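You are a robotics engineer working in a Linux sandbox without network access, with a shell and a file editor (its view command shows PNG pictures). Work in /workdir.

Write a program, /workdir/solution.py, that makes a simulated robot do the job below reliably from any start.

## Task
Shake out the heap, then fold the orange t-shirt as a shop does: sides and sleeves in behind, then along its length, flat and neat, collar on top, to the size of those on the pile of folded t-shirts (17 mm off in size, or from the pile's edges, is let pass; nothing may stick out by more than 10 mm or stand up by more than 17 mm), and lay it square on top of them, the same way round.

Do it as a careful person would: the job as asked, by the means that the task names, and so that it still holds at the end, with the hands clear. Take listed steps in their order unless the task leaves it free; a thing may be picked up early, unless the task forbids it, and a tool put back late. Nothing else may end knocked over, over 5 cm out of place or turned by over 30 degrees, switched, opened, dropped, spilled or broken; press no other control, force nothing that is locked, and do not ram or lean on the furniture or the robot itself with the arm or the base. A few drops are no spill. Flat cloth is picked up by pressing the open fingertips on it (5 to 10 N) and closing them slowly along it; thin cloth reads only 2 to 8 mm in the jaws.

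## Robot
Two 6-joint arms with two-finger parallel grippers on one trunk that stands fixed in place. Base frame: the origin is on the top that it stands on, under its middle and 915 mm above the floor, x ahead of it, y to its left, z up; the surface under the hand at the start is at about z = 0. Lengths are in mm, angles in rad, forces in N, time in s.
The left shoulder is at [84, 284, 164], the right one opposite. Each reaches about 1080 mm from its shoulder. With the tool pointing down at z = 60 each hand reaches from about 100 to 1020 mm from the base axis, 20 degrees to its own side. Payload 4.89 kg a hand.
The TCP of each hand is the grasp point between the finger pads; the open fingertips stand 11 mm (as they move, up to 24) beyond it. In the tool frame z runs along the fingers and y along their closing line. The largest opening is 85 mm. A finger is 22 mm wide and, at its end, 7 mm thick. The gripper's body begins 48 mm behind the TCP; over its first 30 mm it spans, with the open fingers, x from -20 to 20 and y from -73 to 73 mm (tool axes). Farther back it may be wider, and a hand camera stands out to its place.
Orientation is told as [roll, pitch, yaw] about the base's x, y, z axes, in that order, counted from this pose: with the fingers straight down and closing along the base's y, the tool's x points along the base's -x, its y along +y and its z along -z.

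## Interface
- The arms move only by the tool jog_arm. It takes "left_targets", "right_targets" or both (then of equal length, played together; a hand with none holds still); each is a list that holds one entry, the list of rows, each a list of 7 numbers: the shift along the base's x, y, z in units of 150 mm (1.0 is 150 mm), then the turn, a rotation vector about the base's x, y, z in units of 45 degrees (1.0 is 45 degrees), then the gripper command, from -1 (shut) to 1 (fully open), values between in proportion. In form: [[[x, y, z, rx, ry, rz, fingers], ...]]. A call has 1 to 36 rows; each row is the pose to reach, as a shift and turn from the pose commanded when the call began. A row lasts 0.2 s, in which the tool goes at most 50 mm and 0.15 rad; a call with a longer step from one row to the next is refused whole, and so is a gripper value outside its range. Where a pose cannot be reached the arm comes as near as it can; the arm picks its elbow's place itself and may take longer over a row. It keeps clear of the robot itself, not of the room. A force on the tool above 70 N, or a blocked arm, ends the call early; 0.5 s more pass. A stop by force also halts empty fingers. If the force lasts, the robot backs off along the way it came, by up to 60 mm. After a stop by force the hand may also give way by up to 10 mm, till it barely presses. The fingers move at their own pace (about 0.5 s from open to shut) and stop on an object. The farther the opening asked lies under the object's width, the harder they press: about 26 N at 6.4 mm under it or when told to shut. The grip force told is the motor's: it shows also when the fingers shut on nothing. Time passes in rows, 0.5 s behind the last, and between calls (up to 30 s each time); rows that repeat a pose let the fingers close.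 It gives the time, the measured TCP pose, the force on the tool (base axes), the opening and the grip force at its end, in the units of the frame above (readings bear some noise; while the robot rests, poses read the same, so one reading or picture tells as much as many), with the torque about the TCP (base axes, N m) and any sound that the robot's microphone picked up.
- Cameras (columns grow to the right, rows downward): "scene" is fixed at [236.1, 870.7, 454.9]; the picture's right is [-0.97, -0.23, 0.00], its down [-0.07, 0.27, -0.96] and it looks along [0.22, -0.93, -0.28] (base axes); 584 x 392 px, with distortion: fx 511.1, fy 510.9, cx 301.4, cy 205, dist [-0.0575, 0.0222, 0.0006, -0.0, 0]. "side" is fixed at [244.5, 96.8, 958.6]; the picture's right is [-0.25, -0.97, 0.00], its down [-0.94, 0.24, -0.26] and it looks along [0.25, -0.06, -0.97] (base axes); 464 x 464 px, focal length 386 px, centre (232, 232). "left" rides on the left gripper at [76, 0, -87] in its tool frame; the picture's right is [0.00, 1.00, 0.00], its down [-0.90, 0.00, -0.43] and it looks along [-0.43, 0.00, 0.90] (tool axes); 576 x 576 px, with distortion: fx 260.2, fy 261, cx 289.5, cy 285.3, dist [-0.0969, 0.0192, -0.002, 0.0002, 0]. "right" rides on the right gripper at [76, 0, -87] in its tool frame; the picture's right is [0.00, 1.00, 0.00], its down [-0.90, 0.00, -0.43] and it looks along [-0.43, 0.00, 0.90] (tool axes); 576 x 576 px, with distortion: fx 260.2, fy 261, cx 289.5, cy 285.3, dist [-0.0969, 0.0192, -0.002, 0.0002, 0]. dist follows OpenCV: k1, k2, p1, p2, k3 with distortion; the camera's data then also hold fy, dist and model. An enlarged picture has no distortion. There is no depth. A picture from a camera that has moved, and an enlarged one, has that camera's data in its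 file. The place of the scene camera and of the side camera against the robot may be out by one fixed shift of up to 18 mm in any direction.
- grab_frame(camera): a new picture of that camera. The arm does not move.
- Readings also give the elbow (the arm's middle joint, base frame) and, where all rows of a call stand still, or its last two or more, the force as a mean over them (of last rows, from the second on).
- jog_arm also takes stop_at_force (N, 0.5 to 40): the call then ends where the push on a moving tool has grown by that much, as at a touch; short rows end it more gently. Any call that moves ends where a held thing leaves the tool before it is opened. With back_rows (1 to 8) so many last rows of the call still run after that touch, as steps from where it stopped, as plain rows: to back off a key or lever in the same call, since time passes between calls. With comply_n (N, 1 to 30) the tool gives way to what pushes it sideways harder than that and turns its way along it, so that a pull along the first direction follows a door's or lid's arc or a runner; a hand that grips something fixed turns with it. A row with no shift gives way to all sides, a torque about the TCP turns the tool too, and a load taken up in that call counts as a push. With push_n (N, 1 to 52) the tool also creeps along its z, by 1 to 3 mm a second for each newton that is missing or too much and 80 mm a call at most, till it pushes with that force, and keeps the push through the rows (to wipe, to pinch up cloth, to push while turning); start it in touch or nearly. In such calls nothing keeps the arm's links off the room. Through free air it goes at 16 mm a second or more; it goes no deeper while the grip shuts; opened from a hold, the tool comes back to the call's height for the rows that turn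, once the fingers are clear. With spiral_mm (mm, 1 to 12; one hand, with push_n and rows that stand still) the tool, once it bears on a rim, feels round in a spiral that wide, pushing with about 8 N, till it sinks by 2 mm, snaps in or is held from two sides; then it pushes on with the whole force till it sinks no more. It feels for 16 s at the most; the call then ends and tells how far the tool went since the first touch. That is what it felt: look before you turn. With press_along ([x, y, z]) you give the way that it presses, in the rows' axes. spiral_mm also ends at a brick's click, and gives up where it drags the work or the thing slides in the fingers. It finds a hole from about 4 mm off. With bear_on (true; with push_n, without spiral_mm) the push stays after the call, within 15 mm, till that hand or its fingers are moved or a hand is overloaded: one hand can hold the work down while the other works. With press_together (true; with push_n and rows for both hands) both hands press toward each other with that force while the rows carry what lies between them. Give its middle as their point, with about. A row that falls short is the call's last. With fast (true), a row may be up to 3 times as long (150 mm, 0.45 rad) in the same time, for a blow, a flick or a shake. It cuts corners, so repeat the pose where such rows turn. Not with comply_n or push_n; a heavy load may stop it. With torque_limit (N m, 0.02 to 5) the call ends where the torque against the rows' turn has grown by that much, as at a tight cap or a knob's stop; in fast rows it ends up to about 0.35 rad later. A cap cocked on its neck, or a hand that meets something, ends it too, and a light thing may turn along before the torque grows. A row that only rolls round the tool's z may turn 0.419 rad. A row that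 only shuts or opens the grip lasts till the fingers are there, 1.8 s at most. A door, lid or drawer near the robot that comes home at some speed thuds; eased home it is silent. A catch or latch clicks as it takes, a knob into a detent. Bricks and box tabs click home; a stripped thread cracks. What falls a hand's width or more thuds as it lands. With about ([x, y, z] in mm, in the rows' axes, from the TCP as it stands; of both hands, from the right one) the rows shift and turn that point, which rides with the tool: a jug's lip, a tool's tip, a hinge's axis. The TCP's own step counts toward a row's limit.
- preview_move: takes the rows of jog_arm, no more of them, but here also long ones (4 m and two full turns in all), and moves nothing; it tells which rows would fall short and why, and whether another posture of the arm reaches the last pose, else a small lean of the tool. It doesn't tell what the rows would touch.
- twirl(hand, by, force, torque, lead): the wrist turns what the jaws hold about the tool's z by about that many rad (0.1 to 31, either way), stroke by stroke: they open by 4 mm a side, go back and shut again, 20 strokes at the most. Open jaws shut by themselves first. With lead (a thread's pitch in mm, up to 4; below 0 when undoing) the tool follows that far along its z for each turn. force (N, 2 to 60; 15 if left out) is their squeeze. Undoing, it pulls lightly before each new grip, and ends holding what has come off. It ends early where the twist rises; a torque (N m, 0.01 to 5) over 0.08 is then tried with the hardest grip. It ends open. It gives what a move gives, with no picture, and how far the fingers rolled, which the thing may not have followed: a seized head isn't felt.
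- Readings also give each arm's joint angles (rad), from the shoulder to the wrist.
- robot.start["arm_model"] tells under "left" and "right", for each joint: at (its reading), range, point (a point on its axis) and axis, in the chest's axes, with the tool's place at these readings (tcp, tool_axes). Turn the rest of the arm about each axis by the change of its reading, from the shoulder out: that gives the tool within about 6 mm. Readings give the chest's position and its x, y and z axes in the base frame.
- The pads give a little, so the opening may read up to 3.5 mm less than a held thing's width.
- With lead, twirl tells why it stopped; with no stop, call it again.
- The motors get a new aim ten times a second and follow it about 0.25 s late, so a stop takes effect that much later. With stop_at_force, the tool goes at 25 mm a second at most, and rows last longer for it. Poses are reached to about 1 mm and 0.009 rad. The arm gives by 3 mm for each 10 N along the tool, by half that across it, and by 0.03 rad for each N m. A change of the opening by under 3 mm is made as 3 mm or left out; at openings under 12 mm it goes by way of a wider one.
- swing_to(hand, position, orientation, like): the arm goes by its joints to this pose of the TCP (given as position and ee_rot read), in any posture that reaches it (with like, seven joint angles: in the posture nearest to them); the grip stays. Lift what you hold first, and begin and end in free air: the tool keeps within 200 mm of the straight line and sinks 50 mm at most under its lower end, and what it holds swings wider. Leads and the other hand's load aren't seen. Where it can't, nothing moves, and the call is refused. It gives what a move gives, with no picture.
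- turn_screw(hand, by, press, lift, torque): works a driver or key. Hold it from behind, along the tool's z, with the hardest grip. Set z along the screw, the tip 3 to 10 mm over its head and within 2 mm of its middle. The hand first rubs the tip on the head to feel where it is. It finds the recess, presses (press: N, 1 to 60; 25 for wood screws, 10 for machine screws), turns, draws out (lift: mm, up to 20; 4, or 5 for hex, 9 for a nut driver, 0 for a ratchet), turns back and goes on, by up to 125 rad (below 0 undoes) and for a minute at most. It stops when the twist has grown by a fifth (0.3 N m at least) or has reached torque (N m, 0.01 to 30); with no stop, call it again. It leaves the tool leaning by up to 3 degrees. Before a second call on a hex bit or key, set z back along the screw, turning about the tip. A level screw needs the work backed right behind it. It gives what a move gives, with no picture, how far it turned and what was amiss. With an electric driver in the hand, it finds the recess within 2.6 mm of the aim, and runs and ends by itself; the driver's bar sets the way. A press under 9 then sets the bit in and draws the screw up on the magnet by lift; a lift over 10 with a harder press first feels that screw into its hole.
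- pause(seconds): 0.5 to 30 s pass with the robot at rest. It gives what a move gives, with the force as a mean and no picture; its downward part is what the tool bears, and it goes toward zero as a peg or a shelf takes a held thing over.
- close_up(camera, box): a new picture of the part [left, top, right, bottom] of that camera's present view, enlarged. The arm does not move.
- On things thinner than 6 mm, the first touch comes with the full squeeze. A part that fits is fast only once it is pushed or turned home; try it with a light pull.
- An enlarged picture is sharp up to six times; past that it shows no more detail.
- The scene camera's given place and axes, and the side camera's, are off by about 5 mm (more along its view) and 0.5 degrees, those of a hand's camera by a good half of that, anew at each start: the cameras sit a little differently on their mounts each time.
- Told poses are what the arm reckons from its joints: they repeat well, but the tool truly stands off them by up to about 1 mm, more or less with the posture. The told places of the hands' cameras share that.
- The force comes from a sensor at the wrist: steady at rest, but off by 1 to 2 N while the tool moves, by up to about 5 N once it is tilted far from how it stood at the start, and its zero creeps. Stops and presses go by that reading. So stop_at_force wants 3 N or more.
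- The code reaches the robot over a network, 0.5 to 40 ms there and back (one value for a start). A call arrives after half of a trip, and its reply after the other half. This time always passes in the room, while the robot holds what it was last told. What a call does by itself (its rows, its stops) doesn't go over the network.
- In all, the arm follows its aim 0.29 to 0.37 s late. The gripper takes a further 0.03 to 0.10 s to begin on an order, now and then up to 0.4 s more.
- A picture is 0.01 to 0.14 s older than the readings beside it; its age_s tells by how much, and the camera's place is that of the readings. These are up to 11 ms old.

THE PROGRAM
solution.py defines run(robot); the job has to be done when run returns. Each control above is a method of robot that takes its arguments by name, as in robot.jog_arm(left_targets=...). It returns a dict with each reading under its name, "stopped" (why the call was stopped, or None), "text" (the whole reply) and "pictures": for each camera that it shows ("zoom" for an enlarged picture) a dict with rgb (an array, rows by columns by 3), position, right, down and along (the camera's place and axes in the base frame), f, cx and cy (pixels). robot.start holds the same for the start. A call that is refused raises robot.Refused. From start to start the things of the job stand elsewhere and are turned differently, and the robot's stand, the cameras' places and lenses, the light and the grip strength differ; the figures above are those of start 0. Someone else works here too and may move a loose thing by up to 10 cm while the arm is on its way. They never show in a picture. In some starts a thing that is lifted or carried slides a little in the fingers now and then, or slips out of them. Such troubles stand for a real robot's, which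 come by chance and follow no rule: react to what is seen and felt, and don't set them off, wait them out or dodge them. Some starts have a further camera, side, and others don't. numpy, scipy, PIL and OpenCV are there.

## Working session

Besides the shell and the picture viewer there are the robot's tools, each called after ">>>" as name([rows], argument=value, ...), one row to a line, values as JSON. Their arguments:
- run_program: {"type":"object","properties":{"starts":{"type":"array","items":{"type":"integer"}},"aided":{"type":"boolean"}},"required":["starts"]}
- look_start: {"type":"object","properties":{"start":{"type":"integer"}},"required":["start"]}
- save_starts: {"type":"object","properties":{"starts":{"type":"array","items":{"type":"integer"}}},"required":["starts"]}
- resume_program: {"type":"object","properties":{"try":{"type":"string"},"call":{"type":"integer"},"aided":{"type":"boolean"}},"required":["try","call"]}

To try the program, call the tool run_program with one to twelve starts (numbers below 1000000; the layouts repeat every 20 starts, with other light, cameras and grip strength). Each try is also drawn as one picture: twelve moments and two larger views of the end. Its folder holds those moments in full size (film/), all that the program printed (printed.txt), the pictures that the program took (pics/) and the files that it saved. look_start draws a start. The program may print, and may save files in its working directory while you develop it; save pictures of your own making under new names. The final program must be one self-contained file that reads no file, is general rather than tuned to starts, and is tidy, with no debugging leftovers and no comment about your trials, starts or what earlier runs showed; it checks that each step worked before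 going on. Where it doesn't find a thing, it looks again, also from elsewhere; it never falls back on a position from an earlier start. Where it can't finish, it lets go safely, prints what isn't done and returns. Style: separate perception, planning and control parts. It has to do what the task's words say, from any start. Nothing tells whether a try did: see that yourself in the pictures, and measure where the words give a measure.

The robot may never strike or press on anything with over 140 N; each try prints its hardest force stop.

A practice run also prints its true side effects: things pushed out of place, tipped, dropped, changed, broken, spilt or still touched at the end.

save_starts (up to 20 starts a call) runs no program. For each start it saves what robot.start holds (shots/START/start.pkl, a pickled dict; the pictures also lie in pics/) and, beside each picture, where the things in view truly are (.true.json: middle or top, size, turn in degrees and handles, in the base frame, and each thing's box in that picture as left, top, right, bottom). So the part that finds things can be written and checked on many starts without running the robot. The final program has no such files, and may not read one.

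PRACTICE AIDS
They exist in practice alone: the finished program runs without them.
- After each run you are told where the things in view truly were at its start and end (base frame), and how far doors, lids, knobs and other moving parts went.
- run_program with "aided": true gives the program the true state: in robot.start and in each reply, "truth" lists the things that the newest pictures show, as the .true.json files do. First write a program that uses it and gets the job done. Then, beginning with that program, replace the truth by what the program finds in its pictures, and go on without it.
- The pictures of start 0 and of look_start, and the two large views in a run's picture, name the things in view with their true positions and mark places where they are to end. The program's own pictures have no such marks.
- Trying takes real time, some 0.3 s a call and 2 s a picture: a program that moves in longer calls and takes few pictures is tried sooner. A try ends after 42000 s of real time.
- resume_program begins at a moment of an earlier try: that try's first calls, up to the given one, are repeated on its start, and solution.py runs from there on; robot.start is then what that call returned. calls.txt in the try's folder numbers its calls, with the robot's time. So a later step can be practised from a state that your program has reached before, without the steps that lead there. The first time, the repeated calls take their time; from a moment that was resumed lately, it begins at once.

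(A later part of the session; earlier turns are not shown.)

```bash
cd /workdir && cat src/c_arms.py src/d_plan.py
```

```text
# ---------------------------------------------------------------- planning
# A hand's state is [x, y, z, yaw, lean x, lean y, opening]: the fingers point down, turned by
# yaw about the vertical, then swung towards the horizontal direction lean by its length.

TOOL_DOWN = np.diag([-1.0, 1.0, -1.0])
OPEN = 85.0


def state(xy, z, yaw=0.0, opening=OPEN, lean=(0.0, 0.0)):
    return np.array([xy[0], xy[1], z, yaw, lean[0], lean[1], opening], float)


def changed(s, by=(0, 0, 0), **new):
    """A copy of a hand's state, shifted and with some of its parts replaced."""
    s = s.copy()
    s[:len(by)] += by
    for name, value in new.items():
        s[{"xy": slice(0, 2), "z": 2, "yaw": 3, "lean": slice(4, 6), "opening": 6}[name]] = value
    return s


def attitude(s):
    return Rotation.from_rotvec([s[5], -s[4], 0.0]) * Rotation.from_rotvec([0.0, 0.0, s[3]])


def tip_reach(opening):
    """How far the fingertips stand beyond the tool's point."""
    return float(np.interp(opening, [0, 15, 30, 45, 60, 85], [24.2, 24.2, 23.8, 21.8, 19.0, 10.9]))


def fingertips(point, yaw, lean=(0.0, 0.0), opening=0.0):
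    """The state that puts the middle between the fingertips at a point."""
    s = state(point[:2], point[2], yaw, opening, lean)
    return changed(s, attitude(s).apply([0, 0, tip_reach(opening)]))


def gaps(a, a_radii, b, b_radii):
    """The least gap between two sets of capsules, each given by its two ends and its radius."""
    u, v = (a[:, 1] - a[:, 0])[:, None], (b[:, 1] - b[:, 0])[None]
    w = a[:, None, 0] - b[None, :, 0]
    uu, uv, vv = (u * u).sum(-1) + 1e-6, (u * v).sum(-1), (v * v).sum(-1) + 1e-6
    uw, vw = (u * w).sum(-1), (v * w).sum(-1)
    s = np.clip((uv * vw - vv * uw) / (uu * vv - uv * uv + 1e-6), 0, 1)
    t = np.clip((uv * s + vw) / vv, 0, 1)
    s = np.clip((uv * t - uw) / uu, 0, 1)
    return (np.linalg.norm(w + s[..., None] * u - t[..., None] * v, axis=-1) - a_radii[:, None] - b_radii).min(initial=np.inf)


class Arm:
    """One arm, elbow up, as a chain of capsules."""

    RADII = np.array([62, 60, 50, 58, 42, 42, 42, 42, 26, 22, 16.0])
    POST, POST_RADIUS = np.array([[[0, 0, 0], [0, 0, 900.0]]]), np.array([45.0])
    FAR, LOW = 686.0, 90.0  # the hand does not go both that far ahead and that low: other things stand there

    def __init__(self, start, hand):
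        model = start["arm_model"][hand]
        points = np.array(model["point"]) + start["chest position"]
        across = np.array(model["axis"][1])
        self.side, self.base = SIDE[hand], points[0]
        self.upper, self.fore = (np.linalg.norm(np.cross(points[j] - points[i], across)) for i, j in ((1, 3), (3, 4)))
        self.offsets = (points[[1, 4, 5]] - self.base) @ across
        self.things = np.zeros((0, 3))
        self.link = abs((points[6] - points[5]) @ model["axis"][5])
        self.tool = (np.array(model["tcp"]) + start["chest position"] - points[5]) @ model["tool_axes"][2]

    def shape(self, s):
        """The capsules for a hand's state, and the room left to the arm's own limits."""
        p = s[:3]
        x, y, z = (attitude(s).as_matrix() @ TOOL_DOWN).T
        wrist = p - self.tool * z
        radius = np.linalg.norm((wrist - self.base)[:2])
        azimuth = heading(wrist - self.base) - np.arcsin(np.clip(self.offsets[2] / radius, -1, 1))
        out = np.array([np.cos(azimuth), np.sin(azimuth), 0.0])
        across = np.array([-out[1], out[0], 0.0])
        ahead = unit(np.cross(z, across))
        knee = wrist - self.link * ahead
        r, h = (knee - self.base) @ out, knee[2] - self.base[2]
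        span = np.hypot(r, h)
        bend = np.arccos(np.clip((span ** 2 - self.upper ** 2 - self.fore ** 2) / (2 * self.upper * self.fore), -1, 1))
        slope = np.arctan2(r, h) - np.arctan2(self.fore * np.sin(bend), self.upper + self.fore * np.cos(bend))
        elbow = self.base + self.upper * (np.sin(slope) * out + [0, 0, np.cos(slope)])
        root = knee + across * (self.offsets[1] - self.offsets[2])
        offset, knuckle = self.offsets[0] * across, (38 + 0.12 * s[6]) * y
        parts = np.array([
            (self.base * [1, 1, 0], self.base), (self.base, self.base + offset), (self.base + offset, elbow + offset),
            (elbow + offset, elbow), (elbow, root), (root + 15 * self.side * across, knee),
            (knee - 15 * ahead, wrist), (wrist - 15 * z, p - 85 * z),
            (p - 55 * z + knuckle, p - 55 * z - knuckle), (p - 95 * z + 30 * x, p - 95 * z + 76 * x),
            (p + s[6] / 2 * y, p - s[6] / 2 * y)])
        roll = np.arctan2(-x @ np.cross(ahead, z), -x @ ahead)
        roll = s[3] - azimuth + wrap(roll - s[3] + azimuth)
        room = min(self.upper + self.fore - span + 5, span - 145, radius - abs(self.offsets[2]),
                   200 * (3.05 - abs(roll)), 200 * (slope + 1.6), 100 * (0.95 - abs(z @ across)),
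                   gaps(parts[5:], self.RADII[5:], parts[:3], self.RADII[:3]),
                   gaps(parts[2:], self.RADII[2:], self.POST, self.POST_RADIUS) + 10,
                   (parts[4:10, :, 2].min(1) - self.RADII[4:10]).min() + 10,
                   (np.maximum(self.FAR - parts[7:, :, 0], parts[7:, :, 2] - self.LOW) - self.RADII[7:, None]).min(),
                   gaps(parts[6:], self.RADII[6:], np.stack([self.things] * 2, 1), 0.0) + 8)
        return parts, room


def route(start, legs, step):
    """Both hands' rows through the legs. A leg gives states by hand, and may set its "step" or "rows"."""
    rows = {hand: [start[hand]] for hand in HANDS}
    for leg in legs:
        moves = {hand: leg.get(hand, rows[hand][-1]) - rows[hand][-1] for hand in HANDS}
        pace, twist = leg.get("step", step), 0.42 if step > 50 else 0.14
        need = max(max(np.linalg.norm(m[:3]) / pace, (abs(m[3]) + np.linalg.norm(m[4:6])) / twist) for m in moves.values())
        count = max(int(np.ceil(need - 1e-6)), leg.get("rows", 1))
        for hand in HANDS:
            first = rows[hand][-1]
            rows[hand] += [changed(first + moves[hand] * k / count, opening=(first + moves[hand])[6]) for k in range(1, count + 1)]
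    return {hand: np.array(rows[hand][1:]) for hand in HANDS}


def apart(a, b):
    """The gap between two arms' capsules; the robot wants more of it round the shoulders, upper arms and fingers."""
    radii = Arm.RADII + np.r_[0, 18, 14, np.zeros(7), 6]
    return gaps(a, radii, b, radii)


class Body:
    """Both arms, for telling how much room a path leaves them."""

    SAFE, AMPLE = 12.0, 24.0

    def __init__(self, start):
        self.arms = {hand: Arm(start, hand) for hand in HANDS}
        self.things = {}

    def avoid(self, where, points):
        self.things[where] = points
        for arm in self.arms.values():
            arm.things = np.vstack(list(self.things.values()))

    def strain(self, room):
        return max(self.AMPLE + 4 - room, 0) ** 2 / 100

    def rooms(self, path, lag=1):
        """The room in each row, also if one arm runs so many rows behind the other."""
        shapes = {hand: [self.arms[hand].shape(s) for s in path[hand]] for hand in HANDS}
        rooms, count = [room for hand in HANDS for _, room in shapes[hand]], len(path["left"])
        for i in range(count):
            for j in range(max(i - lag, 0), min(i + lag + 1, count)):
                rooms.append(apart(shapes["left"][i][0], shapes["right"][j][0]) + (-5 if i == j else 10))
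        return np.array(rooms)

    def room(self, plan):
        legs = [{hand: leg[hand] for hand in HANDS if hand in leg} for leg in plan.legs()]
        return self.rooms(route(legs[0], legs, 90.0), 0).min()

    def safe(self, groups):
        """The safe plans, group by group: those with ample room in their order, then the others by their room."""
        for plans in groups:
            tight = []
            for plan in plans:
                room = self.room(plan)
                if room > self.AMPLE:
                    yield plan
                elif room > self.SAFE:
                    tight.append((room, plan))
            yield from (plan for _, plan in sorted(tight, key=lambda entry: -entry[0]))


MIDDLE = np.array([353.0, 45.0])  # of the free counter between the arms
AHEAD, LEFT = np.eye(2)


def parked(hand):
    return state((380, SIDE[hand] * 430), 430)


def viewpoint(hand):
    return state(MIDDLE + [32, SIDE[hand] * 190], 470)


class Grip:
    """A hold on the cloth's edge: one finger bears on the cloth, the other sweeps the edge up against it."""

    def __init__(self, edge, out, bite=20.0, gap=12.0, slants=(0.06, 0.06), thickness=1.0, clearance=16.0):
        self.anchor, self.out, self.opening = edge - bite * out, out, bite + gap
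        self.slants, self.thickness, self.clearance = slants, thickness, clearance
        self.lean, self.press, self.yaw = -out * slants[1], 2.0, 0.0

    def pose(self, share, lift=0.0):
        """The hand's state with that share of the opening left."""
        opening, slant = share * self.opening, np.interp(share, (0.5, 1), self.slants[::-1])
        press = self.press * np.interp(share, (0, 0.25), (0, 1))
        z = max((opening + 3) * np.sin(slant), self.thickness) - press
        across = np.r_[self.out * np.cos(slant), -np.sin(slant)]
        return fingertips(np.r_[self.anchor, z + lift] + across * max(opening, 2) / 2, self.yaw, -self.out * slant, opening)

    def hover(self):
        return self.pose(1.0, self.clearance + 30)

    def firmer(self):
        grip = copy.copy(self)
        grip.anchor, grip.opening, grip.press = self.anchor - 8 * self.out, self.opening + 10, self.press + 1
        return grip


def with_yaws(grips, spin=0.0):
    """The grips, by hand, with each choice of yaws that lets the fingers close across the edge."""
    def choices(hand):
        easy = -SIDE[hand] * 0.7 - spin / 2
        first = easy + wrap(2 * (heading(normal(grips[hand].out)) - easy)) / 2
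        return first, first - np.pi * np.sign(first - easy + 1e-9)

    for yaws in itertools.product(*map(choices, grips)):
        chosen = {hand: copy.copy(grip) for hand, grip in grips.items()}
        for grip, yaw in zip(chosen.values(), yaws):
            grip.yaw = yaw
        yield chosen


def let_fall(ends, opening, wipe=0.0):
    """Legs that open the outer fingers, so that the held edge falls, and wipe it flat. ends: hand -> point, way, yaw, lean."""
    def leg(onward, lift):
        return {hand: fingertips(point + np.r_[way * (opening / 2 - 2 + onward), lift], yaw, lean, opening)
                for hand, (point, way, yaw, lean) in ends.items()}

    return [{**leg(0, 1), "rows": 3}, *[{**leg(wipe, 1), "step": 14}] * (wipe > 0), {**leg(wipe, 12), "rows": 2}, leg(wipe, 45)]


class Plan:
    """Grips to make, stages of legs to run while holding, and legs that let go."""

    STEP = 45.0

    def __init__(self, grips):
        self.grips = grips

    def stages(self):
        return []

    def release(self):
        return []

    def legs(self):
        hover = {hand: self.grips[hand].hover() if hand in self.grips else parked(hand) for hand in HANDS}
        return [hover, {hand: grip.pose(1.0) for hand, grip in self.grips.items()}, *itertools.chain(*self.stages()), *self.release()]


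class Dangle(Plan):
    """One hand shakes the shirt out in the air and trails it on the counter towards its own side."""

    STEP = 140.0

    def __init__(self, grips):
        self.grips, (self.hand,) = grips, grips
        self.end = state((330, SIDE[self.hand] * 300), 60, opening=0)

    def stages(self):
        hand, side = self.hand, SIDE[self.hand]
        lifted = self.grips[hand].pose(0, np.interp(self.grips[hand].anchor[1], (280, 380), (150, 430)))
        top = state((330, -side * 170), 620, -side * 1.05, 0, turn(-side * 0.96)[:, 0] * 0.78)
        yield [{hand: lifted, "step": 75}, {hand: top, "step": 110}, *({hand: changed(top, (0, 0, dz))} for dz in (60, -70, 60, -70, 60, -40)),
               {hand: changed(top, (0, -side * 50, -80)), "rows": 2}, {hand: self.end, "step": 80}]

    def release(self):
        return [{self.hand: changed(self.end, opening=50), "rows": 2}, {self.hand: changed(self.end, (0, 0, 60), opening=50)}]


def reaching(hand, point, yaw):
    """The state for fingertips at a point; high up on the other arm's side, the hand leans to reach it."""
    lean = np.interp(-SIDE[hand] * point[1], (80, 280), (0, 0.45)) * np.interp(point[2], (100, 400), (0, 1))
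    return fingertips(point, yaw, lean * np.array([0.4, -SIDE[hand]]))


class Relay(Plan):
    """Both hands lift the shirt, shake it taut between them and trail it flat on the counter.

    A short stroke the other way first turns drooping sleeves and corners to the side that ends on top.
    """

    STEP, STROKE, REST = 110.0, 220.0, 8.0

    def __init__(self, grips, spin, drag, end, hang, span, slide=25.0, stroke=True):
        self.grips, self.spin, self.drag, self.end, self.hang, self.span = grips, spin, drag, end, hang, span
        self.between = grips["left"].anchor - grips["right"].anchor
        self.start = grips["right"].anchor + self.between / 2
        self.touch = np.clip(end - drag * (hang + slide), (135, -300), (600, 270))
        self.stroke, self.by_hem = self.STROKE * stroke, bool(hang > LENGTH - 25)

    def hands(self, middle, z, share=1.0):
        span = np.linalg.norm(self.between) * (1 - share) + self.span * share
        half = turn(self.spin * share) @ unit(self.between) * span / 2
        return {hand: reaching(hand, np.r_[middle + SIDE[hand] * half, z], grip.yaw + self.spin * share) for hand, grip in self.grips.items()}

    def stages(self):
        over, top = self.touch + self.drag * 200, self.hang + 75
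        yield [self.hands(self.start, 70, 0.0), *(self.hands(self.start + (over - self.start) * k, 70 + (top - 70) * k, k)
                                                  for k in np.linspace(0, 1, 6)[1:])]
        legs = [self.hands(over, top + dz) for dz in (40, -45, 40, -45, 40, 0)]
        if self.stroke:
            legs += [{**self.hands(over, self.hang + 20), "rows": 3}, {**self.hands(self.touch, self.hang - self.stroke), "step": 70}]
        yield legs + [{**self.hands(self.touch, self.hang + 20), "rows": 5}, {"rows": 2},
                      {**self.hands(self.end - self.drag * 20, 28), "step": 70}, {**self.hands(self.end, self.REST), "rows": 2}]

    def release(self):
        ends = {}
        for hand, s in self.hands(self.end, 0).items():
            grip = self.grips[hand]
            way = turn(self.spin) @ grip.out
            ends[hand] = np.r_[s[:2], self.REST], way * (-1 if way @ self.drag < -0.7 else 1), s[3], (0, 0)
        return let_fall(ends, 32.0)


def askew(between):
    """How far the line from the right hand to the left one is turned from the robot's own."""
    return wrap(heading(between) - np.pi / 2)


def tip_grip(outline, point):
    return Grip(*outline.tip(point), bite=30.0, gap=16.0)


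def dangles(outline, skip):
    """Dangles by the shirt's tips, those that stand out most first, after skipping so many."""
    tips = outline.tips()[:6]
    for tip in tips[skip:] + tips[:skip]:
        for hand in HANDS[::1 if tip[1] > 150 else -1]:
            yield map(Dangle, with_yaws({hand: tip_grip(outline, tip)}))


def fetches(outline):
    """Dangles by a pinch on top of a shirt that lies on other things."""
    for way in (AHEAD, AHEAD - LEFT, -LEFT):
        spot = outline.rim(outline.middle, unit(way)) - 30 * unit(way)
        yield map(Dangle, with_yaws({"left": Grip(spot, unit(way), 30.0, 10.0, clearance=100.0)}))


def first_relays(grips, held):
    """Relays by two far tips of the shirt; held is the grip, by hand, that is already made."""
    both = {**grips, **held}
    between = both["left"].anchor - both["right"].anchor
    for x in (-108, -93, -78, -58, -38):
        yield [Relay({**both, **chosen}, -askew(between), -AHEAD, MIDDLE + [x, -35], 320.0, np.linalg.norm(between) + 20, stroke=False)
               for chosen in with_yaws(grips, -askew(between))]


def hem_edges(outline, lay, bare):
    """The places to hold the hem, next to its corners; None if the outline has no such corners, or no bare ones if asked."""
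    corners = []
    for side in (1, -1):
        site, out = HEM_CORNER * [side, 1], side * lay.across - lay.up
        near = outline.edge[np.linalg.norm(outline.edge - lay.flat(site), axis=1) < (32 if bare else 75)]
        if not len(near) or bare and lay.layered(site + [-25 * side, 10], 20) and lay.layered(site + [-15 * side, 0], 26):
            return None
        corners.append(near[np.argmax(near @ out)])
    along = unit(corners[0] - corners[1])
    if not 230 < np.linalg.norm(corners[0] - corners[1]) < 335 or not bare and abs(outline.depth(np.linspace(*corners, 12))).max() > 25:
        return None
    return [outline.rim(corner + 30 * lay.up - 12 * side * along, -lay.up) for corner, side in zip(corners, (1, -1))]


def shoulder_edges(outline, lay, sites, slack, bare):
    """The places on the outline to hold sites on the shoulders; None if they lie off by more than slack, or not bare if asked."""
    edges = [outline.rim(lay.flat(site) - (slack + 10) * lay.up, lay.up) for site in sites]
    for site, edge in zip(sites, edges):
        stretch = lay.flat(EDGE[np.linalg.norm(EDGE - site, axis=1) < 30])
        if np.linalg.norm(edge - lay.flat(site)) > slack or bare and (lay.layered(site, 26) or np.mean(abs(outline.depth(stretch))) > 8):
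            return None
    return edges


def relays(lay, sites, edges, layouts):
    """Relays by two sites on the hem or on the shoulders. A layout is the collar's heading, the middle and whether to turn over."""
    if edges is None:
        return
    sign = 1 if sites[0][1] > -LENGTH / 2 else -1
    from_middle = sign * (np.mean(sites, 0)[1] + LENGTH / 2) - 20
    span = min(np.linalg.norm(sites[0] - sites[1]) + 2, np.linalg.norm(edges[0] - edges[1]) + 28)
    for angle, middle, over in layouts:
        spin, drag = wrap(angle - heading(lay.up) + np.pi * over), sign * turn(angle)[:, 0]
        for slide, order in itertools.product((25.0,) if sign < 0 else (90.0, 40.0), (edges, edges[::-1])):
            first = askew(order[0] - order[1])
            if max(abs(first), abs(first + spin)) < 2.2:
                yield [Relay(grips, spin, drag, middle + drag * from_middle, LENGTH / 2 + from_middle, span, slide)
                       for grips in with_yaws({hand: Grip(edge, sign * lay.up) for hand, edge in zip(HANDS, order)}, spin)]


def flattening_relays(outline, lay, done):
    """Relays that bring the shirt nearer to lying flat and face down with its collar towards the robot, best first.

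    done tells of each relay made so far whether it held the hem. A body that lies twisted comes right only by the shoulders.
    """
    def crosswise(easier):
        layouts = [(angle, MIDDLE + shift, over) for angle, shift in ((1.47, [12, 15]), (-1.85, [22, -35])) for over in (False, True)]
        return sorted(layouts, key=lambda layout: abs(wrap(layout[0] - heading(lay.up) + np.pi * layout[2])) - 0.5 * easier * layout[0])

    def by_hem(bare):
        sites = [(HEM_CORNER - [15, 0]) * [side, 1] for side in (1, -1)]
        return relays(lay, sites, hem_edges(outline, lay, bare), [(np.pi, MIDDLE, outline.shows_front)] + crosswise(-1))

    def by_shoulders(slack, bare):
        for places in ((125, -125), (125, -90), (90, -125), (90, -90), (125, -70), (70, -125)):
            sites = [np.array([u, np.interp(abs(u), *HALF_PATTERN[[6, 5, 4]].T)]) for u in places]
            yield from relays(lay, sites, shoulder_edges(outline, lay, sites, slack, bare), crosswise(1))

    twisted = done[-1:] == [True] and lay.matched < 870 or done[-6:] == [True] * 6
    if not twisted:
        yield from by_hem(done[-2:] != [False] * 2)
    for slack, bare in ((14, True), (14, False), (35, False)):
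        yield from by_shoulders(slack, bare)
    if not twisted:
        yield from by_hem(False)


class Fold(Plan):
    """Both hands turn a part of the shirt over a line and lay it on the rest. The line runs through a point, across out."""

    def __init__(self, grips, through, out, rest, rise, wipe):
        self.grips, self.through, self.out, self.rest, self.rise, self.wipe = grips, through, out, rest, rise, wipe

    def point(self, grip, angle):
        radius = (grip.anchor - self.through) @ self.out
        return np.r_[grip.anchor - self.out * radius * (1 - np.cos(angle)), self.rise * radius * np.sin(angle) + self.rest * angle / np.pi]

    def hands(self, angle):
        return {hand: fingertips(self.point(grip, angle), grip.yaw, grip.lean * np.cos(angle)) for hand, grip in self.grips.items()}

    def stages(self):
        yield [self.hands(angle) for angle in np.linspace(0, np.pi, 11)[1:]]

    def release(self):
        ends = {hand: (self.point(grip, np.pi), -self.out, grip.yaw, -grip.lean) for hand, grip in self.grips.items()}
        return let_fall(ends, 32.0, self.wipe)


SIDE_LOSS, LENGTH_LOSS = 5.0, 11.0  # a fold's outer edge ends this far short of where the cloth is mirrored
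TAPER = 0.026  # the sides run together towards the hem, so that its half hides under the collar's


def side_folds(outline, lay, side, half_width):
    """Folds of one side and its sleeve, held at the hem's corner and at the cuff."""
    out, chest = side * lay.across, SLEEVE_TIP[1] - 12
    edges = [outline.rim(lay.flat((side * 110, v)), out) for v in (HEM_CORNER[1] + 15, chest)]
    through = lay.flat((side * (half_width + SIDE_LOSS), chest))
    yield [Fold(grips, through, unit(out - TAPER * lay.up), 10.0, 0.8, 0.0) for order in (edges, edges[::-1])
           for grips in with_yaws({hand: Grip(edge, out) for hand, edge in zip(HANDS, order)})]


def shoulder_corners(outline, block, inset=14.0):
    """Points on the shoulders of a folded shirt, next to its sides, by hand."""
    corners = {}
    for hand in HANDS:
        aside = block.left * np.sign(block.left @ LEFT) * SIDE[hand]
        corners[hand] = outline.rim(outline.rim(block.at(block.length / 2 - 55), aside) - aside * inset, block.up)
    return corners


LENGTH_RISE, LENGTH_BITE, LENGTH_REST, LENGTH_WIPE = 0.68, 32.0, 22.0, 20.0


def length_folds(outline, strip, length):
    """Folds of the collar's half on the hem's half."""
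    through = strip.at(strip.length / 2 - length - LENGTH_LOSS)
    grips = {hand: Grip(corner, strip.up, LENGTH_BITE, 14.0, (0.08, 0.12), 3.0) for hand, corner in shoulder_corners(outline, strip).items()}
    for wipe in (LENGTH_WIPE, 0.0):
        yield [Fold(chosen, through, strip.up, LENGTH_REST, LENGTH_RISE, wipe) for chosen in with_yaws(grips)]


class Carry(Plan):
    """Both hands lift the folded shirt by its open end and trail it on the pile.

    Its phase is -3 where it first hangs, -2 beside the pile, -1 over it, 0 at the first touch and 1 when it lies.
    """

    PHASES = np.r_[-3:-0.9:0.5, -0.6, -0.3, 0:1.01:0.125]
    STEP, BULGE, ROLL, REST, SAG = 40.0, 0.7, 5.0, 11.0, 16.0

    def __init__(self, grips, packet, pile, body):
        self.grips, self.packet, self.pile = grips, packet, pile
        self.spin = wrap(heading(pile.up) - heading(packet.up))
        self.hang = np.mean([(grip.anchor - packet.middle) @ packet.up for grip in grips.values()]) + packet.length / 2
        self.aside = {hand: (grip.anchor - packet.middle) @ packet.left for hand, grip in grips.items()}
        self.places = np.array([packet.at(-packet.length / 2), pile.middle + [30, -170], pile.at(5), pile.at(-packet.length / 2)])
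        self.path = []
        for phase in self.PHASES[::-1]:
            self.path.insert(0, self.leaning(body, phase, *self.path[:1]))

    def turned(self, phase):
        return self.spin * np.interp(phase, (-3, -1), (0, 1))

    def point(self, phase, aside):
        """A point on the line between the hands, as if they did not lean."""
        place = [np.interp(phase, (-3, -2, -1, 0), part) for part in self.places.T] + turn(self.turned(phase)) @ self.packet.left * aside
        if phase <= 0:
            return np.r_[place, self.pile.top + self.hang + np.interp(phase, (-0.3, 0), (22, 0))]
        shares = np.array([phase, 1 - phase])
        onward, up = (1 - self.BULGE) * shares + self.BULGE * np.sin(shares * np.pi / 2)
        return np.r_[place + self.pile.up * onward * (self.hang + self.ROLL), self.pile.top + self.REST + up * (self.hang - self.REST)]

    def hand(self, hand, phase, lean):
        point = self.point(phase, self.aside[hand])
        point[:2] -= self.pile.up * self.SAG * np.sin(lean[0]) * np.interp(phase, (0, 1), (1, 0))
        return fingertips(point, self.grips[hand].yaw + self.turned(phase), turn(heading(self.pile.up)) @ lean)

    def leaning(self, body, phase, following=None):
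        """Both hands at a phase, leaning just enough to keep the arms clear of each other, of things and of the hanging shirt."""
        easy, spread = np.interp(phase, (-2, 0, 1), (0, -0.75, 0)), 3 if following else 8
        edges = np.array([(self.point(phase, aside), self.point(min(phase, 0), aside) - [0, 0, self.hang])
                          for aside in (self.packet.width / 2, -self.packet.width / 2)])
        options = {hand: [] for hand in HANDS}
        for hand in HANDS:
            near = following[hand][4:6] @ turn(heading(self.pile.up)) if following else 0.0
            other = following and body.arms[OTHER[hand]].shape(following[OTHER[hand]])[0]
            for step in itertools.product(range(-spread, spread + 1), repeat=2):
                lean = near + 0.1 * np.array(step)
                pose = self.hand(hand, phase, lean)
                releasing = [] if following else [leg[hand] for leg in self.opening({hand: pose})]
                shapes, rooms = zip(*map(body.arms[hand].shape, [pose] + releasing))
                brush = min(gaps(shapes[0][:3], Arm.RADII[:3], edges, 15.0), 0)
                cost = (lean - (easy, 0)) ** 2 @ (1, 2) + 0.005 * np.dot(step, step) + body.strain(min(rooms)) + brush ** 2 / 300
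                options[hand].append((cost + (body.strain(apart(shapes[0], other) + 8) if following else 0), pose, shapes))
        best, least = None, np.inf
        for left, right in sorted(itertools.product(*options.values()), key=lambda pair: pair[0][0] + pair[1][0])[:1500]:
            if left[0] + right[0] > least:
                break
            cost = left[0] + right[0] + body.strain(min(map(apart, left[2][::2], right[2][::2])))
            if cost < least:
                best, least = {"left": left[1], "right": right[1]}, cost
        return best

    def rising(self, share):
        angle = share * np.pi / 2
        shift = np.r_[-self.packet.up * self.hang * (1 - np.cos(angle)), 6 + self.hang * np.sin(angle) * (0.75 + 0.25 * share)]
        return {hand: fingertips(np.r_[grip.anchor, 0] + shift, grip.yaw, grip.lean * (1 - share))
                for hand, grip in self.grips.items()}

    def opening(self, states):
        return let_fall({hand: (self.point(1, self.aside[hand]), self.pile.up, s[3], s[4:6])
                         for hand, s in states.items()}, 26.0)

    def stages(self):
        yield [*map(self.rising, (0.2, 0.4, 0.6, 0.8))]
        yield [self.rising(1.0)] + self.path[:5] + [{**leg, "step": 20} for leg in self.path[5:7]]
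        yield [{**leg, "step": step} for leg, step in zip(self.path[7:], itertools.chain((10, 6, 8), itertools.repeat(30)))]

    def release(self):
        return self.opening(self.path[-1])

    def putting_back(self):
        """Legs that undo the first stage."""
        ends = {hand: (np.r_[grip.anchor, 14], self.packet.up, grip.yaw, grip.lean) for hand, grip in self.grips.items()}
        return [*map(self.rising, (0.6, 0.4, 0.2, 0.05))] + let_fall(ends, 32.0, 12.0)


def carries(outline, packet, hem, pile, body):
    """Carries by the shoulders and the hem under them, which lies at a point. Deeper bites keep the hands off the pile's far end."""
    corners = shoulder_corners(outline, packet)
    for depth in (30.0, 42.0, 56.0):
        bites = {hand: min(depth + np.clip((corner - hem) @ packet.up, 0, 32), OPEN - 12) for hand, corner in corners.items()}
        for slants in ((0.14, 0.22), (0.1, 0.12), (0.04, 0.06)):
            grips = {hand: Grip(corner, packet.up, bites[hand], 12.0, slants, 7.0) for hand, corner in corners.items()}
            choices = [chosen for chosen in with_yaws(grips) if body.room(Plan(chosen)) > body.SAFE]
            if choices:
                yield (Carry(chosen, packet, pile, body) for chosen in choices)
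                break


class Pat(Plan):
    """The left hand presses down a spot of the shirt on the pile."""

    def __init__(self, spot, pile, yaw, lean):
        self.ready, self.above, self.down = (
            {"left": fingertips(np.r_[xy, pile.top + z], yaw, lean, 35.0), "right": parked("right")}
            for xy, z in ((pile.at(30), 160), (spot, 50), (spot, 5)))

    def legs(self):
        return [self.ready, self.above, self.down]


def pats(spot, pile):
    for slant in (0.0, 0.2, 0.4, 0.6):
        yield [Pat(spot, pile, yaw, turn(yaw) @ AHEAD * slant * sign) for sign in (-1, 1) for yaw in (0.0, -0.8, 0.8, -1.6)]
```

```bash
cd /workdir && cat src/e_rig.py src/f_job.py
```

```text
# ---------------------------------------------------------------- control

class Rig:
    """Moves both hands along checked paths and keeps track of what they were told."""

    def __init__(self, robot):
        self.robot, self.reply, self.body = robot, robot.start, Body(robot.start)
        self.at = {hand: state((0, 0), 0, opening=min(OPEN, robot.start[hand + "_width"])) for hand in HANDS}
        self.adopt_measured()

    def adopt_measured(self):
        for hand in HANDS:
            turned = Rotation.from_euler("xyz", self.reply[hand + "_ee_rot"])
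            fingers = turned.apply([0, 0, -1.0])
            s = changed(self.at[hand], lean=unit(fingers[:2]) * np.arccos(np.clip(-fingers[2], -1, 1)))
            s[:3] = self.reply[hand + "_position"]
            s[3] += (attitude(s).inv() * turned).as_rotvec()[2]
            self.at[hand] = s

    def width(self, hand):
        return self.reply[hand + "_width"]

    def holds(self, hand):
        return self.at[hand][6] < 5 and self.width(hand) > 0.6

    def force(self, hand):
        return np.array(self.reply[hand + "_ft_force"])

    def picture(self, hand):
        return self.robot.grab_frame(camera=hand)["pictures"][hand]

    def close_up(self, hand, point, half):
        """An enlarged picture of what lies round a point."""
        picture = self.picture(hand)
        middle, reach = project(picture, point), half * picture["f"] / np.linalg.norm(point - picture["position"])
        box = np.clip([middle - reach, middle + reach], 0, picture["rgb"].shape[1::-1]).astype(int)
        return self.robot.close_up(camera=hand, box=box.ravel().tolist())["pictures"]["zoom"]

    def clear(self, path):
        return self.body.rooms(path).min() >= min(Body.SAFE - 4, self.body.rooms(route(self.at, [{}], 1.0)).min() - 1)

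    def reaches(self, legs, step):
        """Whether the robot itself finds nothing against the legs, once it is at the first one."""
        path, lead = route(legs[0], legs, step), 5
        for first in range(0, len(path["left"]), 30):
            states = {hand: [*np.linspace(self.at[hand], path[hand][first], lead)[1:], *path[hand][first:first + 31]] for hand in HANDS}
            with contextlib.suppress(self.robot.Refused):
                text = self.robot.preview_move(**self.targets(states))["text"]
                if any(int(row) > lead for rows in re.findall(r"fall short: row ([\d, ]+)", text) for row in re.findall(r"\d+", rows)):
                    return False
        return True

    def play(self, path, **options):
        """Runs a path. Gives why it ended early, or None."""
        moving = [hand for hand in HANDS if not np.allclose(path[hand], self.at[hand])] or HANDS
        done, count = 0, len(path["left"])
        while done < count:
            end = min(done + 36, count)
            while max(abs(path[hand][done:end, 3] - self.at[hand][3]).max() for hand in moving) > 2.6:
                end -= 1
            try:
                self.reply = self.robot.jog_arm(**self.targets({hand: path[hand][done:end] for hand in moving}), **options)
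            except self.robot.Refused as refusal:
                return str(refusal)
            self.at = {hand: path[hand][end - 1].copy() for hand in HANDS}
            trouble = self.reply["stopped"] or ("out of reach" if "out of reach" in self.reply["text"] else None)
            if trouble:
                self.reply = self.robot.pause(seconds=0.5)
                self.adopt_measured()
                return trouble
            done = end
        return None

    def targets(self, states):
        """States, by hand, as the rows that the robot takes."""
        def row(s, origin):
            turned = (attitude(s) * attitude(origin).inv()).as_rotvec()
            return np.r_[(s[:3] - origin[:3]) / 150, turned / (np.pi / 4), np.clip(s[6] / OPEN * 2 - 1, -1, 1)].tolist()

        return {hand + "_targets": [[row(s, self.at[hand]) for s in states[hand]]] for hand in states}

    def move(self, *legs, step=45.0, **options):
        """Runs the legs if they are clear; steps of over 50 mm make a fast move."""
        path = route(self.at, legs, step)
        if not self.clear(path):
            raise Setback("the arms have no room for a move")
        trouble = self.play(path, **options, **({"fast": True} if step > 50 else {}))
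        if trouble and "stop_at_force" not in options:
            self.back_off(path)
            raise Setback(trouble)
        return trouble

    def back_off(self, path):
        """After a stop, goes a few rows back along the path."""
        row = np.argmin(sum(np.linalg.norm(path[hand][:, :3] - self.at[hand][:3], axis=1) for hand in HANDS))
        self.play(route(self.at, [{hand: changed(path[hand][max(row - 2, 0)], opening=self.at[hand][6]) for hand in HANDS}], 30.0))

    def travel(self, goals, step=110.0):
        """Takes free hands to their goals: together, in turn, or by way of their own sides."""
        raised = {hand: changed(self.at[hand], z=max(self.at[hand][2], 110)) for hand in goals}
        above = {hand: changed(goals[hand], z=max(goals[hand][2], 110)) for hand in goals}
        aside = {hand: state((380, SIDE[hand] * 330), 380, opening=goals[hand][6]) for hand in goals}
        in_turn = [[{hand: above[hand]} for hand in order if hand in goals] for order in (HANDS, HANDS[::-1])]
        for middle in ([above], *in_turn, [aside, above], *([aside, *legs] for legs in in_turn)):
            legs, now = [], dict(self.at)
            for leg in (raised, *middle, goals):
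                if not all(np.allclose(s, now[hand]) for hand, s in leg.items()):
                    legs.append(leg)
                    now.update(leg)
            if not legs:
                return
            if self.clear(route(self.at, legs, step)):
                self.move(*legs, step=step)
                return
        raise Setback("the arms have no way to a place")


COUNTER, AROUND, BESIDE = Grid((60, 644), (-400, 400)), Grid((220, 680), (-400, 330)), Grid((60, 560), (280, 800))
PILE_VIEWS = (((400, 420), (380, 620)), ((340, 400), (320, 660)), ((470, 380), (440, 600)))
OFF_SIZE, OFF_EDGE, STICK_OUT, STAND_UP = 17.0, 17.0, 10.0, 17.0  # what the task lets pass
SIZE_DOUBT, RISE_DOUBT = 4.0, 3.0  # what the pictures may miss
MARGINS = (2.0, 1.0, 1.0, 0.0, 0.0, 0.0)  # kept to these limits, attempt by attempt
TIME = 1500.0  # no new attempt begins after so many seconds


class Hands:
    """Looking, gripping and running plans."""

    def __init__(self, robot):
        self.rig = Rig(robot)
        self.body = self.rig.body

    def counter_views(self, shift=(0, 0, 0)):
        self.rig.travel({hand: changed(viewpoint(hand), shift) for hand in HANDS})
        return [self.rig.picture(hand) for hand in HANDS]

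    def pile_views(self, places=PILE_VIEWS[0]):
        pictures = []
        for place in places:
            self.rig.travel({"left": state(place, 380), "right": viewpoint("right")})
            pictures.append(self.rig.picture("left"))
        return pictures

    def close_views(self, block, z):
        pictures = []
        for shift in ((150, -70), (150, 70), (50, 0)):
            self.rig.travel({"left": state(block.middle + shift, z + 340), "right": parked("right")})
            pictures.append(self.rig.close_up("left", np.r_[block.middle, z], 170))
        return pictures

    def feel_top(self, pile):
        """The pile's height, felt with a fingertip."""
        above = fingertips(np.r_[pile.at(65, 55), pile.top + 30], 0.0, opening=15.0)
        self.rig.travel({"left": above})
        touched = self.rig.move({"left": changed(above, (0, 0, -45))}, step=5.0, stop_at_force=3.0)
        top = self.rig.at["left"][2] - tip_reach(15) + 1 if touched else pile.top + 10
        self.rig.move({"left": above})
        return top

    def choose(self, groups):
        return next((plan for plan in self.body.safe(groups) if self.rig.reaches(plan.legs(), plan.STEP)), None)

    def plan(self, groups):
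        plan = self.choose(groups)
        if plan is None:
            raise Setback("the arms cannot reach the shirt")
        return plan

    def touch_down(self, grips):
        """Sets the open fingers on the cloth. Gives how much higher than planned each hand has to stay."""
        lifts = {hand: 0.0 for hand in grips}
        self.rig.move({hand: grip.pose(1.0, grip.clearance) for hand, grip in grips.items()})
        while grips:
            stop = self.rig.move({hand: grip.pose(1.0) for hand, grip in grips.items()}, step=5.0, stop_at_force=12.0)
            stopped = [hand for hand in grips if stop and hand + " hand" in stop]
            lifts.update({hand: max(self.rig.at[hand][2] - grips[hand].pose(1.0)[2] - 2, 0) for hand in stopped})
            grips = {hand: grip for hand, grip in grips.items() if stopped and hand not in stopped}
        return lifts

    def pinch(self, grips):
        """Makes the grips; a hand that gets too little cloth tries again, deeper and firmer."""
        self.rig.travel({hand: grips[hand].hover() if hand in grips else parked(hand) for hand in HANDS if not self.rig.holds(hand)})
        for _ in range(3):
            lifts = self.touch_down(grips)
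            self.rig.move(*({hand: grip.pose(share, lifts[hand]) for hand, grip in grips.items()} for share in (0.75, 0.5, 0.25, 0, 0)))
            grips = {hand: grip.firmer() for hand, grip in grips.items() if self.rig.width(hand) < 1.15}
            if not grips:
                return
            self.rig.move({"rows": 3, **{hand: changed(self.rig.at[hand], (0, 0, 4), opening=grip.opening) for hand, grip in grips.items()}},
                          {hand: grip.hover() for hand, grip in grips.items()})
        raise Setback("the fingers do not get hold of the cloth")

    def run_stage(self, plan, legs):
        self.rig.move(*legs, step=plan.STEP)
        if not all(map(self.rig.holds, plan.grips)):
            raise Setback("the cloth slipped from the fingers")

    def finish(self, plan, first=0):
        for stage in list(plan.stages())[first:]:
            self.run_stage(plan, stage)
        self.rig.move(*plan.release())

    def perform(self, plan):
        self.pinch(plan.grips)
        self.finish(plan)

    def pat(self, plan):
        self.rig.travel(plan.ready)
        self.rig.move(plan.above)
        self.rig.move(plan.down, step=5.0, stop_at_force=8.0)
        self.rig.move(plan.above, plan.ready)

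    def open(self, hands):
        self.rig.play(route(self.rig.at, [{"rows": 3, **{hand: changed(self.rig.at[hand], (0, 0, 5), opening=50) for hand in hands}}], 5.0))

    def let_go(self):
        """Opens the fingers; what they hold in the air, one hand first trails on the counter."""
        hand = next((hand for hand in HANDS if self.rig.holds(hand) and self.rig.at[hand][2] > 95), None)
        try:
            if hand:
                self.open([OTHER[hand]])
                self.rig.travel({hand: changed(self.rig.at[hand], z=430), OTHER[hand]: changed(self.rig.at[OTHER[hand]], z=430)}, 70.0)
                self.rig.travel({hand: state((330, -SIDE[hand] * 40), 480, opening=0), OTHER[hand]: parked(OTHER[hand])}, 70.0)
                self.rig.travel({hand: state((330, SIDE[hand] * 220), 60, opening=0)}, 70.0)
        except Setback as setback:
            print("Letting go here:", setback)
        self.open(HANDS)
        with contextlib.suppress(Setback):
            self.rig.travel({hand: viewpoint(hand) for hand in HANDS})


class Job(Hands):
    """The steps of the task, each one checked before the next."""

    def __init__(self, robot):
        super().__init__(robot)
        self.shakes, self.margin, self.last_chance = 0, 0.0, False

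    def demand(self, what, measure, limit):
        if measure > limit - self.margin:
            if not self.last_chance:
                raise Setback(f"{what} by {measure:.0f} mm")
            print(f"Not as asked: {what} by {measure:.0f} mm")

    def find_pile(self):
        for places in PILE_VIEWS:
            pictures = self.pile_views(places)
            pile = find_pile(pictures, BESIDE)
            if pile is not None:
                self.body.avoid("beyond the pile", things_round(pile, pictures, BESIDE))
                return pile
        raise Setback("the pile was not found")

    def find_shirt(self):
        """The shirt's outline on the counter; from the pile, the shirt is first fetched back."""
        for shift, places in zip(((0, 0, 0), (0, 0, 0), (60, 0, 90), (0, -80, 90), (0, 0, 0)), itertools.cycle(PILE_VIEWS)):
            with contextlib.suppress(Setback):
                pictures = self.counter_views(shift)
                outline = Outline(pictures, COUNTER)
                if "on the counter" not in self.body.things:
                    self.body.avoid("on the counter", things_on(AROUND, pictures, outline))
                return outline
            try:
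                self.perform(self.plan(fetches(Outline(self.pile_views(places), BESIDE, 50.0, 0.0))))
            except Setback:
                self.let_go()
        raise Setback("the shirt was not found")

    def shake_out(self, outline):
        """Dangles the shirt by one tip after another till it lies long, then spreads it between two."""
        plans, self.shakes = dangles(outline, self.shakes % 3), self.shakes + 1
        for enough in (420, 380, 380, 300):
            plan = self.plan(plans)
            self.pinch(plan.grips)
            self.run_stage(plan, next(plan.stages()))
            held, hand = plan.hand, OTHER[plan.hand]
            self.rig.travel({hand: viewpoint(hand)})
            outline = Outline([self.rig.picture(hand)], COUNTER)
            reach = np.linalg.norm(outline.edge - plan.end[:2], axis=1)
            grips = [{hand: tip_grip(outline, tip)} for tip in outline.edge[np.argsort(-reach)[:24:4]]]
            relay = reach.max() > enough and self.choose(first_relays(grips[0], {held: Grip(plan.end[:2], SIDE[held] * LEFT, 0.0)}))
            if relay:
                self.pinch({hand: relay.grips[hand]})
                return self.finish(relay)
            self.rig.move(*plan.release())
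            plans = (map(Dangle, with_yaws(grip)) for grip in grips)
        raise Setback("the shirt does not come apart")

    def spread(self):
        """Brings the shirt to lie flat, face down, with its collar towards the robot."""
        misses, done = 0, []
        for _ in range(24):
            outline, plan = self.find_shirt(), None
            lay = read_lay(outline) if outline.area > 45000 else None
            if lay is not None and lay.matched > 380:
                if not outline.shows_front and lay.up @ AHEAD < -0.96 and np.linalg.norm(lay.flat((0, -LENGTH / 2)) - MIDDLE) < 35:
                    if lay.matched > 1230 - 25 * misses and abs(outline.depth(lay.flat(EDGE[BODY_EDGE]))).max() < 12 + misses:
                        return outline, lay
                    misses += 1
                if len(done) < 11:
                    plan = self.choose(flattening_relays(outline, lay, done))
            done = [] if plan is None else done + [plan.by_hem]
            try:
                if plan is None:
                    self.shake_out(outline)
                else:
                    self.perform(plan)
            except Setback:
                self.let_go()
        raise Setback("the shirt does not lie flat")

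    def fold_sides(self, outline, lay, pile):
        half_width = aim = pile.width / 2 - 5.5
        for side in (1, -1):
            self.perform(self.plan(side_folds(outline, lay, side, aim)))
            outline = Outline(self.counter_views(), COUNTER, 6.0)
            lay = snug(outline, lay)
            reached = [side * lay.own(outline.rim(lay.flat((0, v)), side * lay.across))[0] for v in np.arange(-260, -50, 25)]
            aim = half_width + (half_width - np.median(reached)) / 2
        strip = box_round(outline.points, lay.up)
        self.demand("the width is off", abs(strip.width + 5 - pile.width), OFF_SIZE)
        self.demand("a side sticks out", ragged(outline, strip), STICK_OUT + 5)
        return outline, strip

    def check_shape(self, outline, packet, pile, off_size=OFF_SIZE):
        self.demand("the width is off", abs(packet.width - pile.width), off_size)
        self.demand("the length is off", abs(packet.length - pile.length), off_size)
        self.demand("a side sticks out", ragged(outline, packet), STICK_OUT)
        self.demand("the hem sticks out", 12 - shoulder_drop(outline, packet), STICK_OUT)

    def see_packet(self, up, pile):
        outline = Outline(self.counter_views(), COUNTER, 13.0)
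        packet = box_round(outline.filled(), up)
        self.check_shape(outline, packet, pile)
        return outline, packet

    def fold_length(self, outline, strip, pile):
        self.perform(self.plan(length_folds(outline, strip, pile.length - 6)))
        return self.see_packet(-strip.up, pile)

    def carry(self, outline, packet, hem, pile):
        """Lays the folded shirt on the pile. If the hem stays behind, it is put back and gripped deeper."""
        for deeper in (0, 8, 16):
            plan = self.plan(carries(outline, packet, hem - packet.up * deeper, pile, self.body))
            self.pinch(plan.grips)
            self.run_stage(plan, next(plan.stages()))
            if not any(cloth_near(self.rig.picture(hand), COUNTER, grip.anchor, grip.out) for hand, grip in plan.grips.items()):
                return self.finish(plan, 1)
            self.rig.move(*plan.putting_back(), step=plan.STEP)
            outline, packet = self.see_packet(packet.up, pile)
        raise Setback("the fingers do not get hold of all layers")

    def see_laid(self, pile, slack):
        outline = Outline(self.pile_views(), BESIDE, pile.top + 12, 0.0)
        laid = box_round(outline.filled(), pile.up)
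        self.check_shape(outline, laid, pile, OFF_SIZE - SIZE_DOUBT + slack)
        self.demand("the shirt sticks out over the pile", overhangs(outline, pile).max(), STICK_OUT + slack)
        self.demand("the shirt is short of the pile's edge", -overhangs(outline, pile).min(), OFF_EDGE - SIZE_DOUBT / 2 + slack)
        return laid

    def press_flat(self, laid, pile):
        """Pats down what stands up, and looks again."""
        for least in (5.0, 8.0, 9.5, 11.0, np.inf):
            relief = Relief(self.close_views(laid, pile.top + 15), laid, pile.top)
            plans = [self.choose(pats(spot, pile)) for spot in itertools.islice(relief.bumps(least), 5)]
            if not any(plans):
                break
            for plan in filter(None, plans):
                self.pat(plan)
        self.demand("the shirt stands up", relief.rise.max(), STAND_UP - RISE_DOUBT)

    def attempt(self, pile):
        outline, strip = self.fold_sides(*self.spread(), pile)
        hem = hem_line(outline, strip)
        outline, packet = self.fold_length(outline, strip, pile)
        top, pile = pile.top, self.find_pile()
        pile.top = top
        self.carry(outline, packet, hem, pile)
        self.press_flat(self.see_laid(pile, 3.0), pile)
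        self.see_laid(pile, 0.0)

    def do(self):
        pile = self.find_pile()
        pile.top = self.feel_top(pile)
        for count, self.margin in enumerate(MARGINS, 1):
            self.last_chance = count == len(MARGINS) or self.rig.reply["clock"] > TIME
            try:
                return self.attempt(pile)
            except Setback as setback:
                if self.last_chance:
                    raise
                print("Starting over:", setback)
                self.let_go()


def run(robot):
    job = Job(robot)
    try:
        job.do()
    except Setback as setback:
        print("Not done:", setback)
        job.let_go()
```

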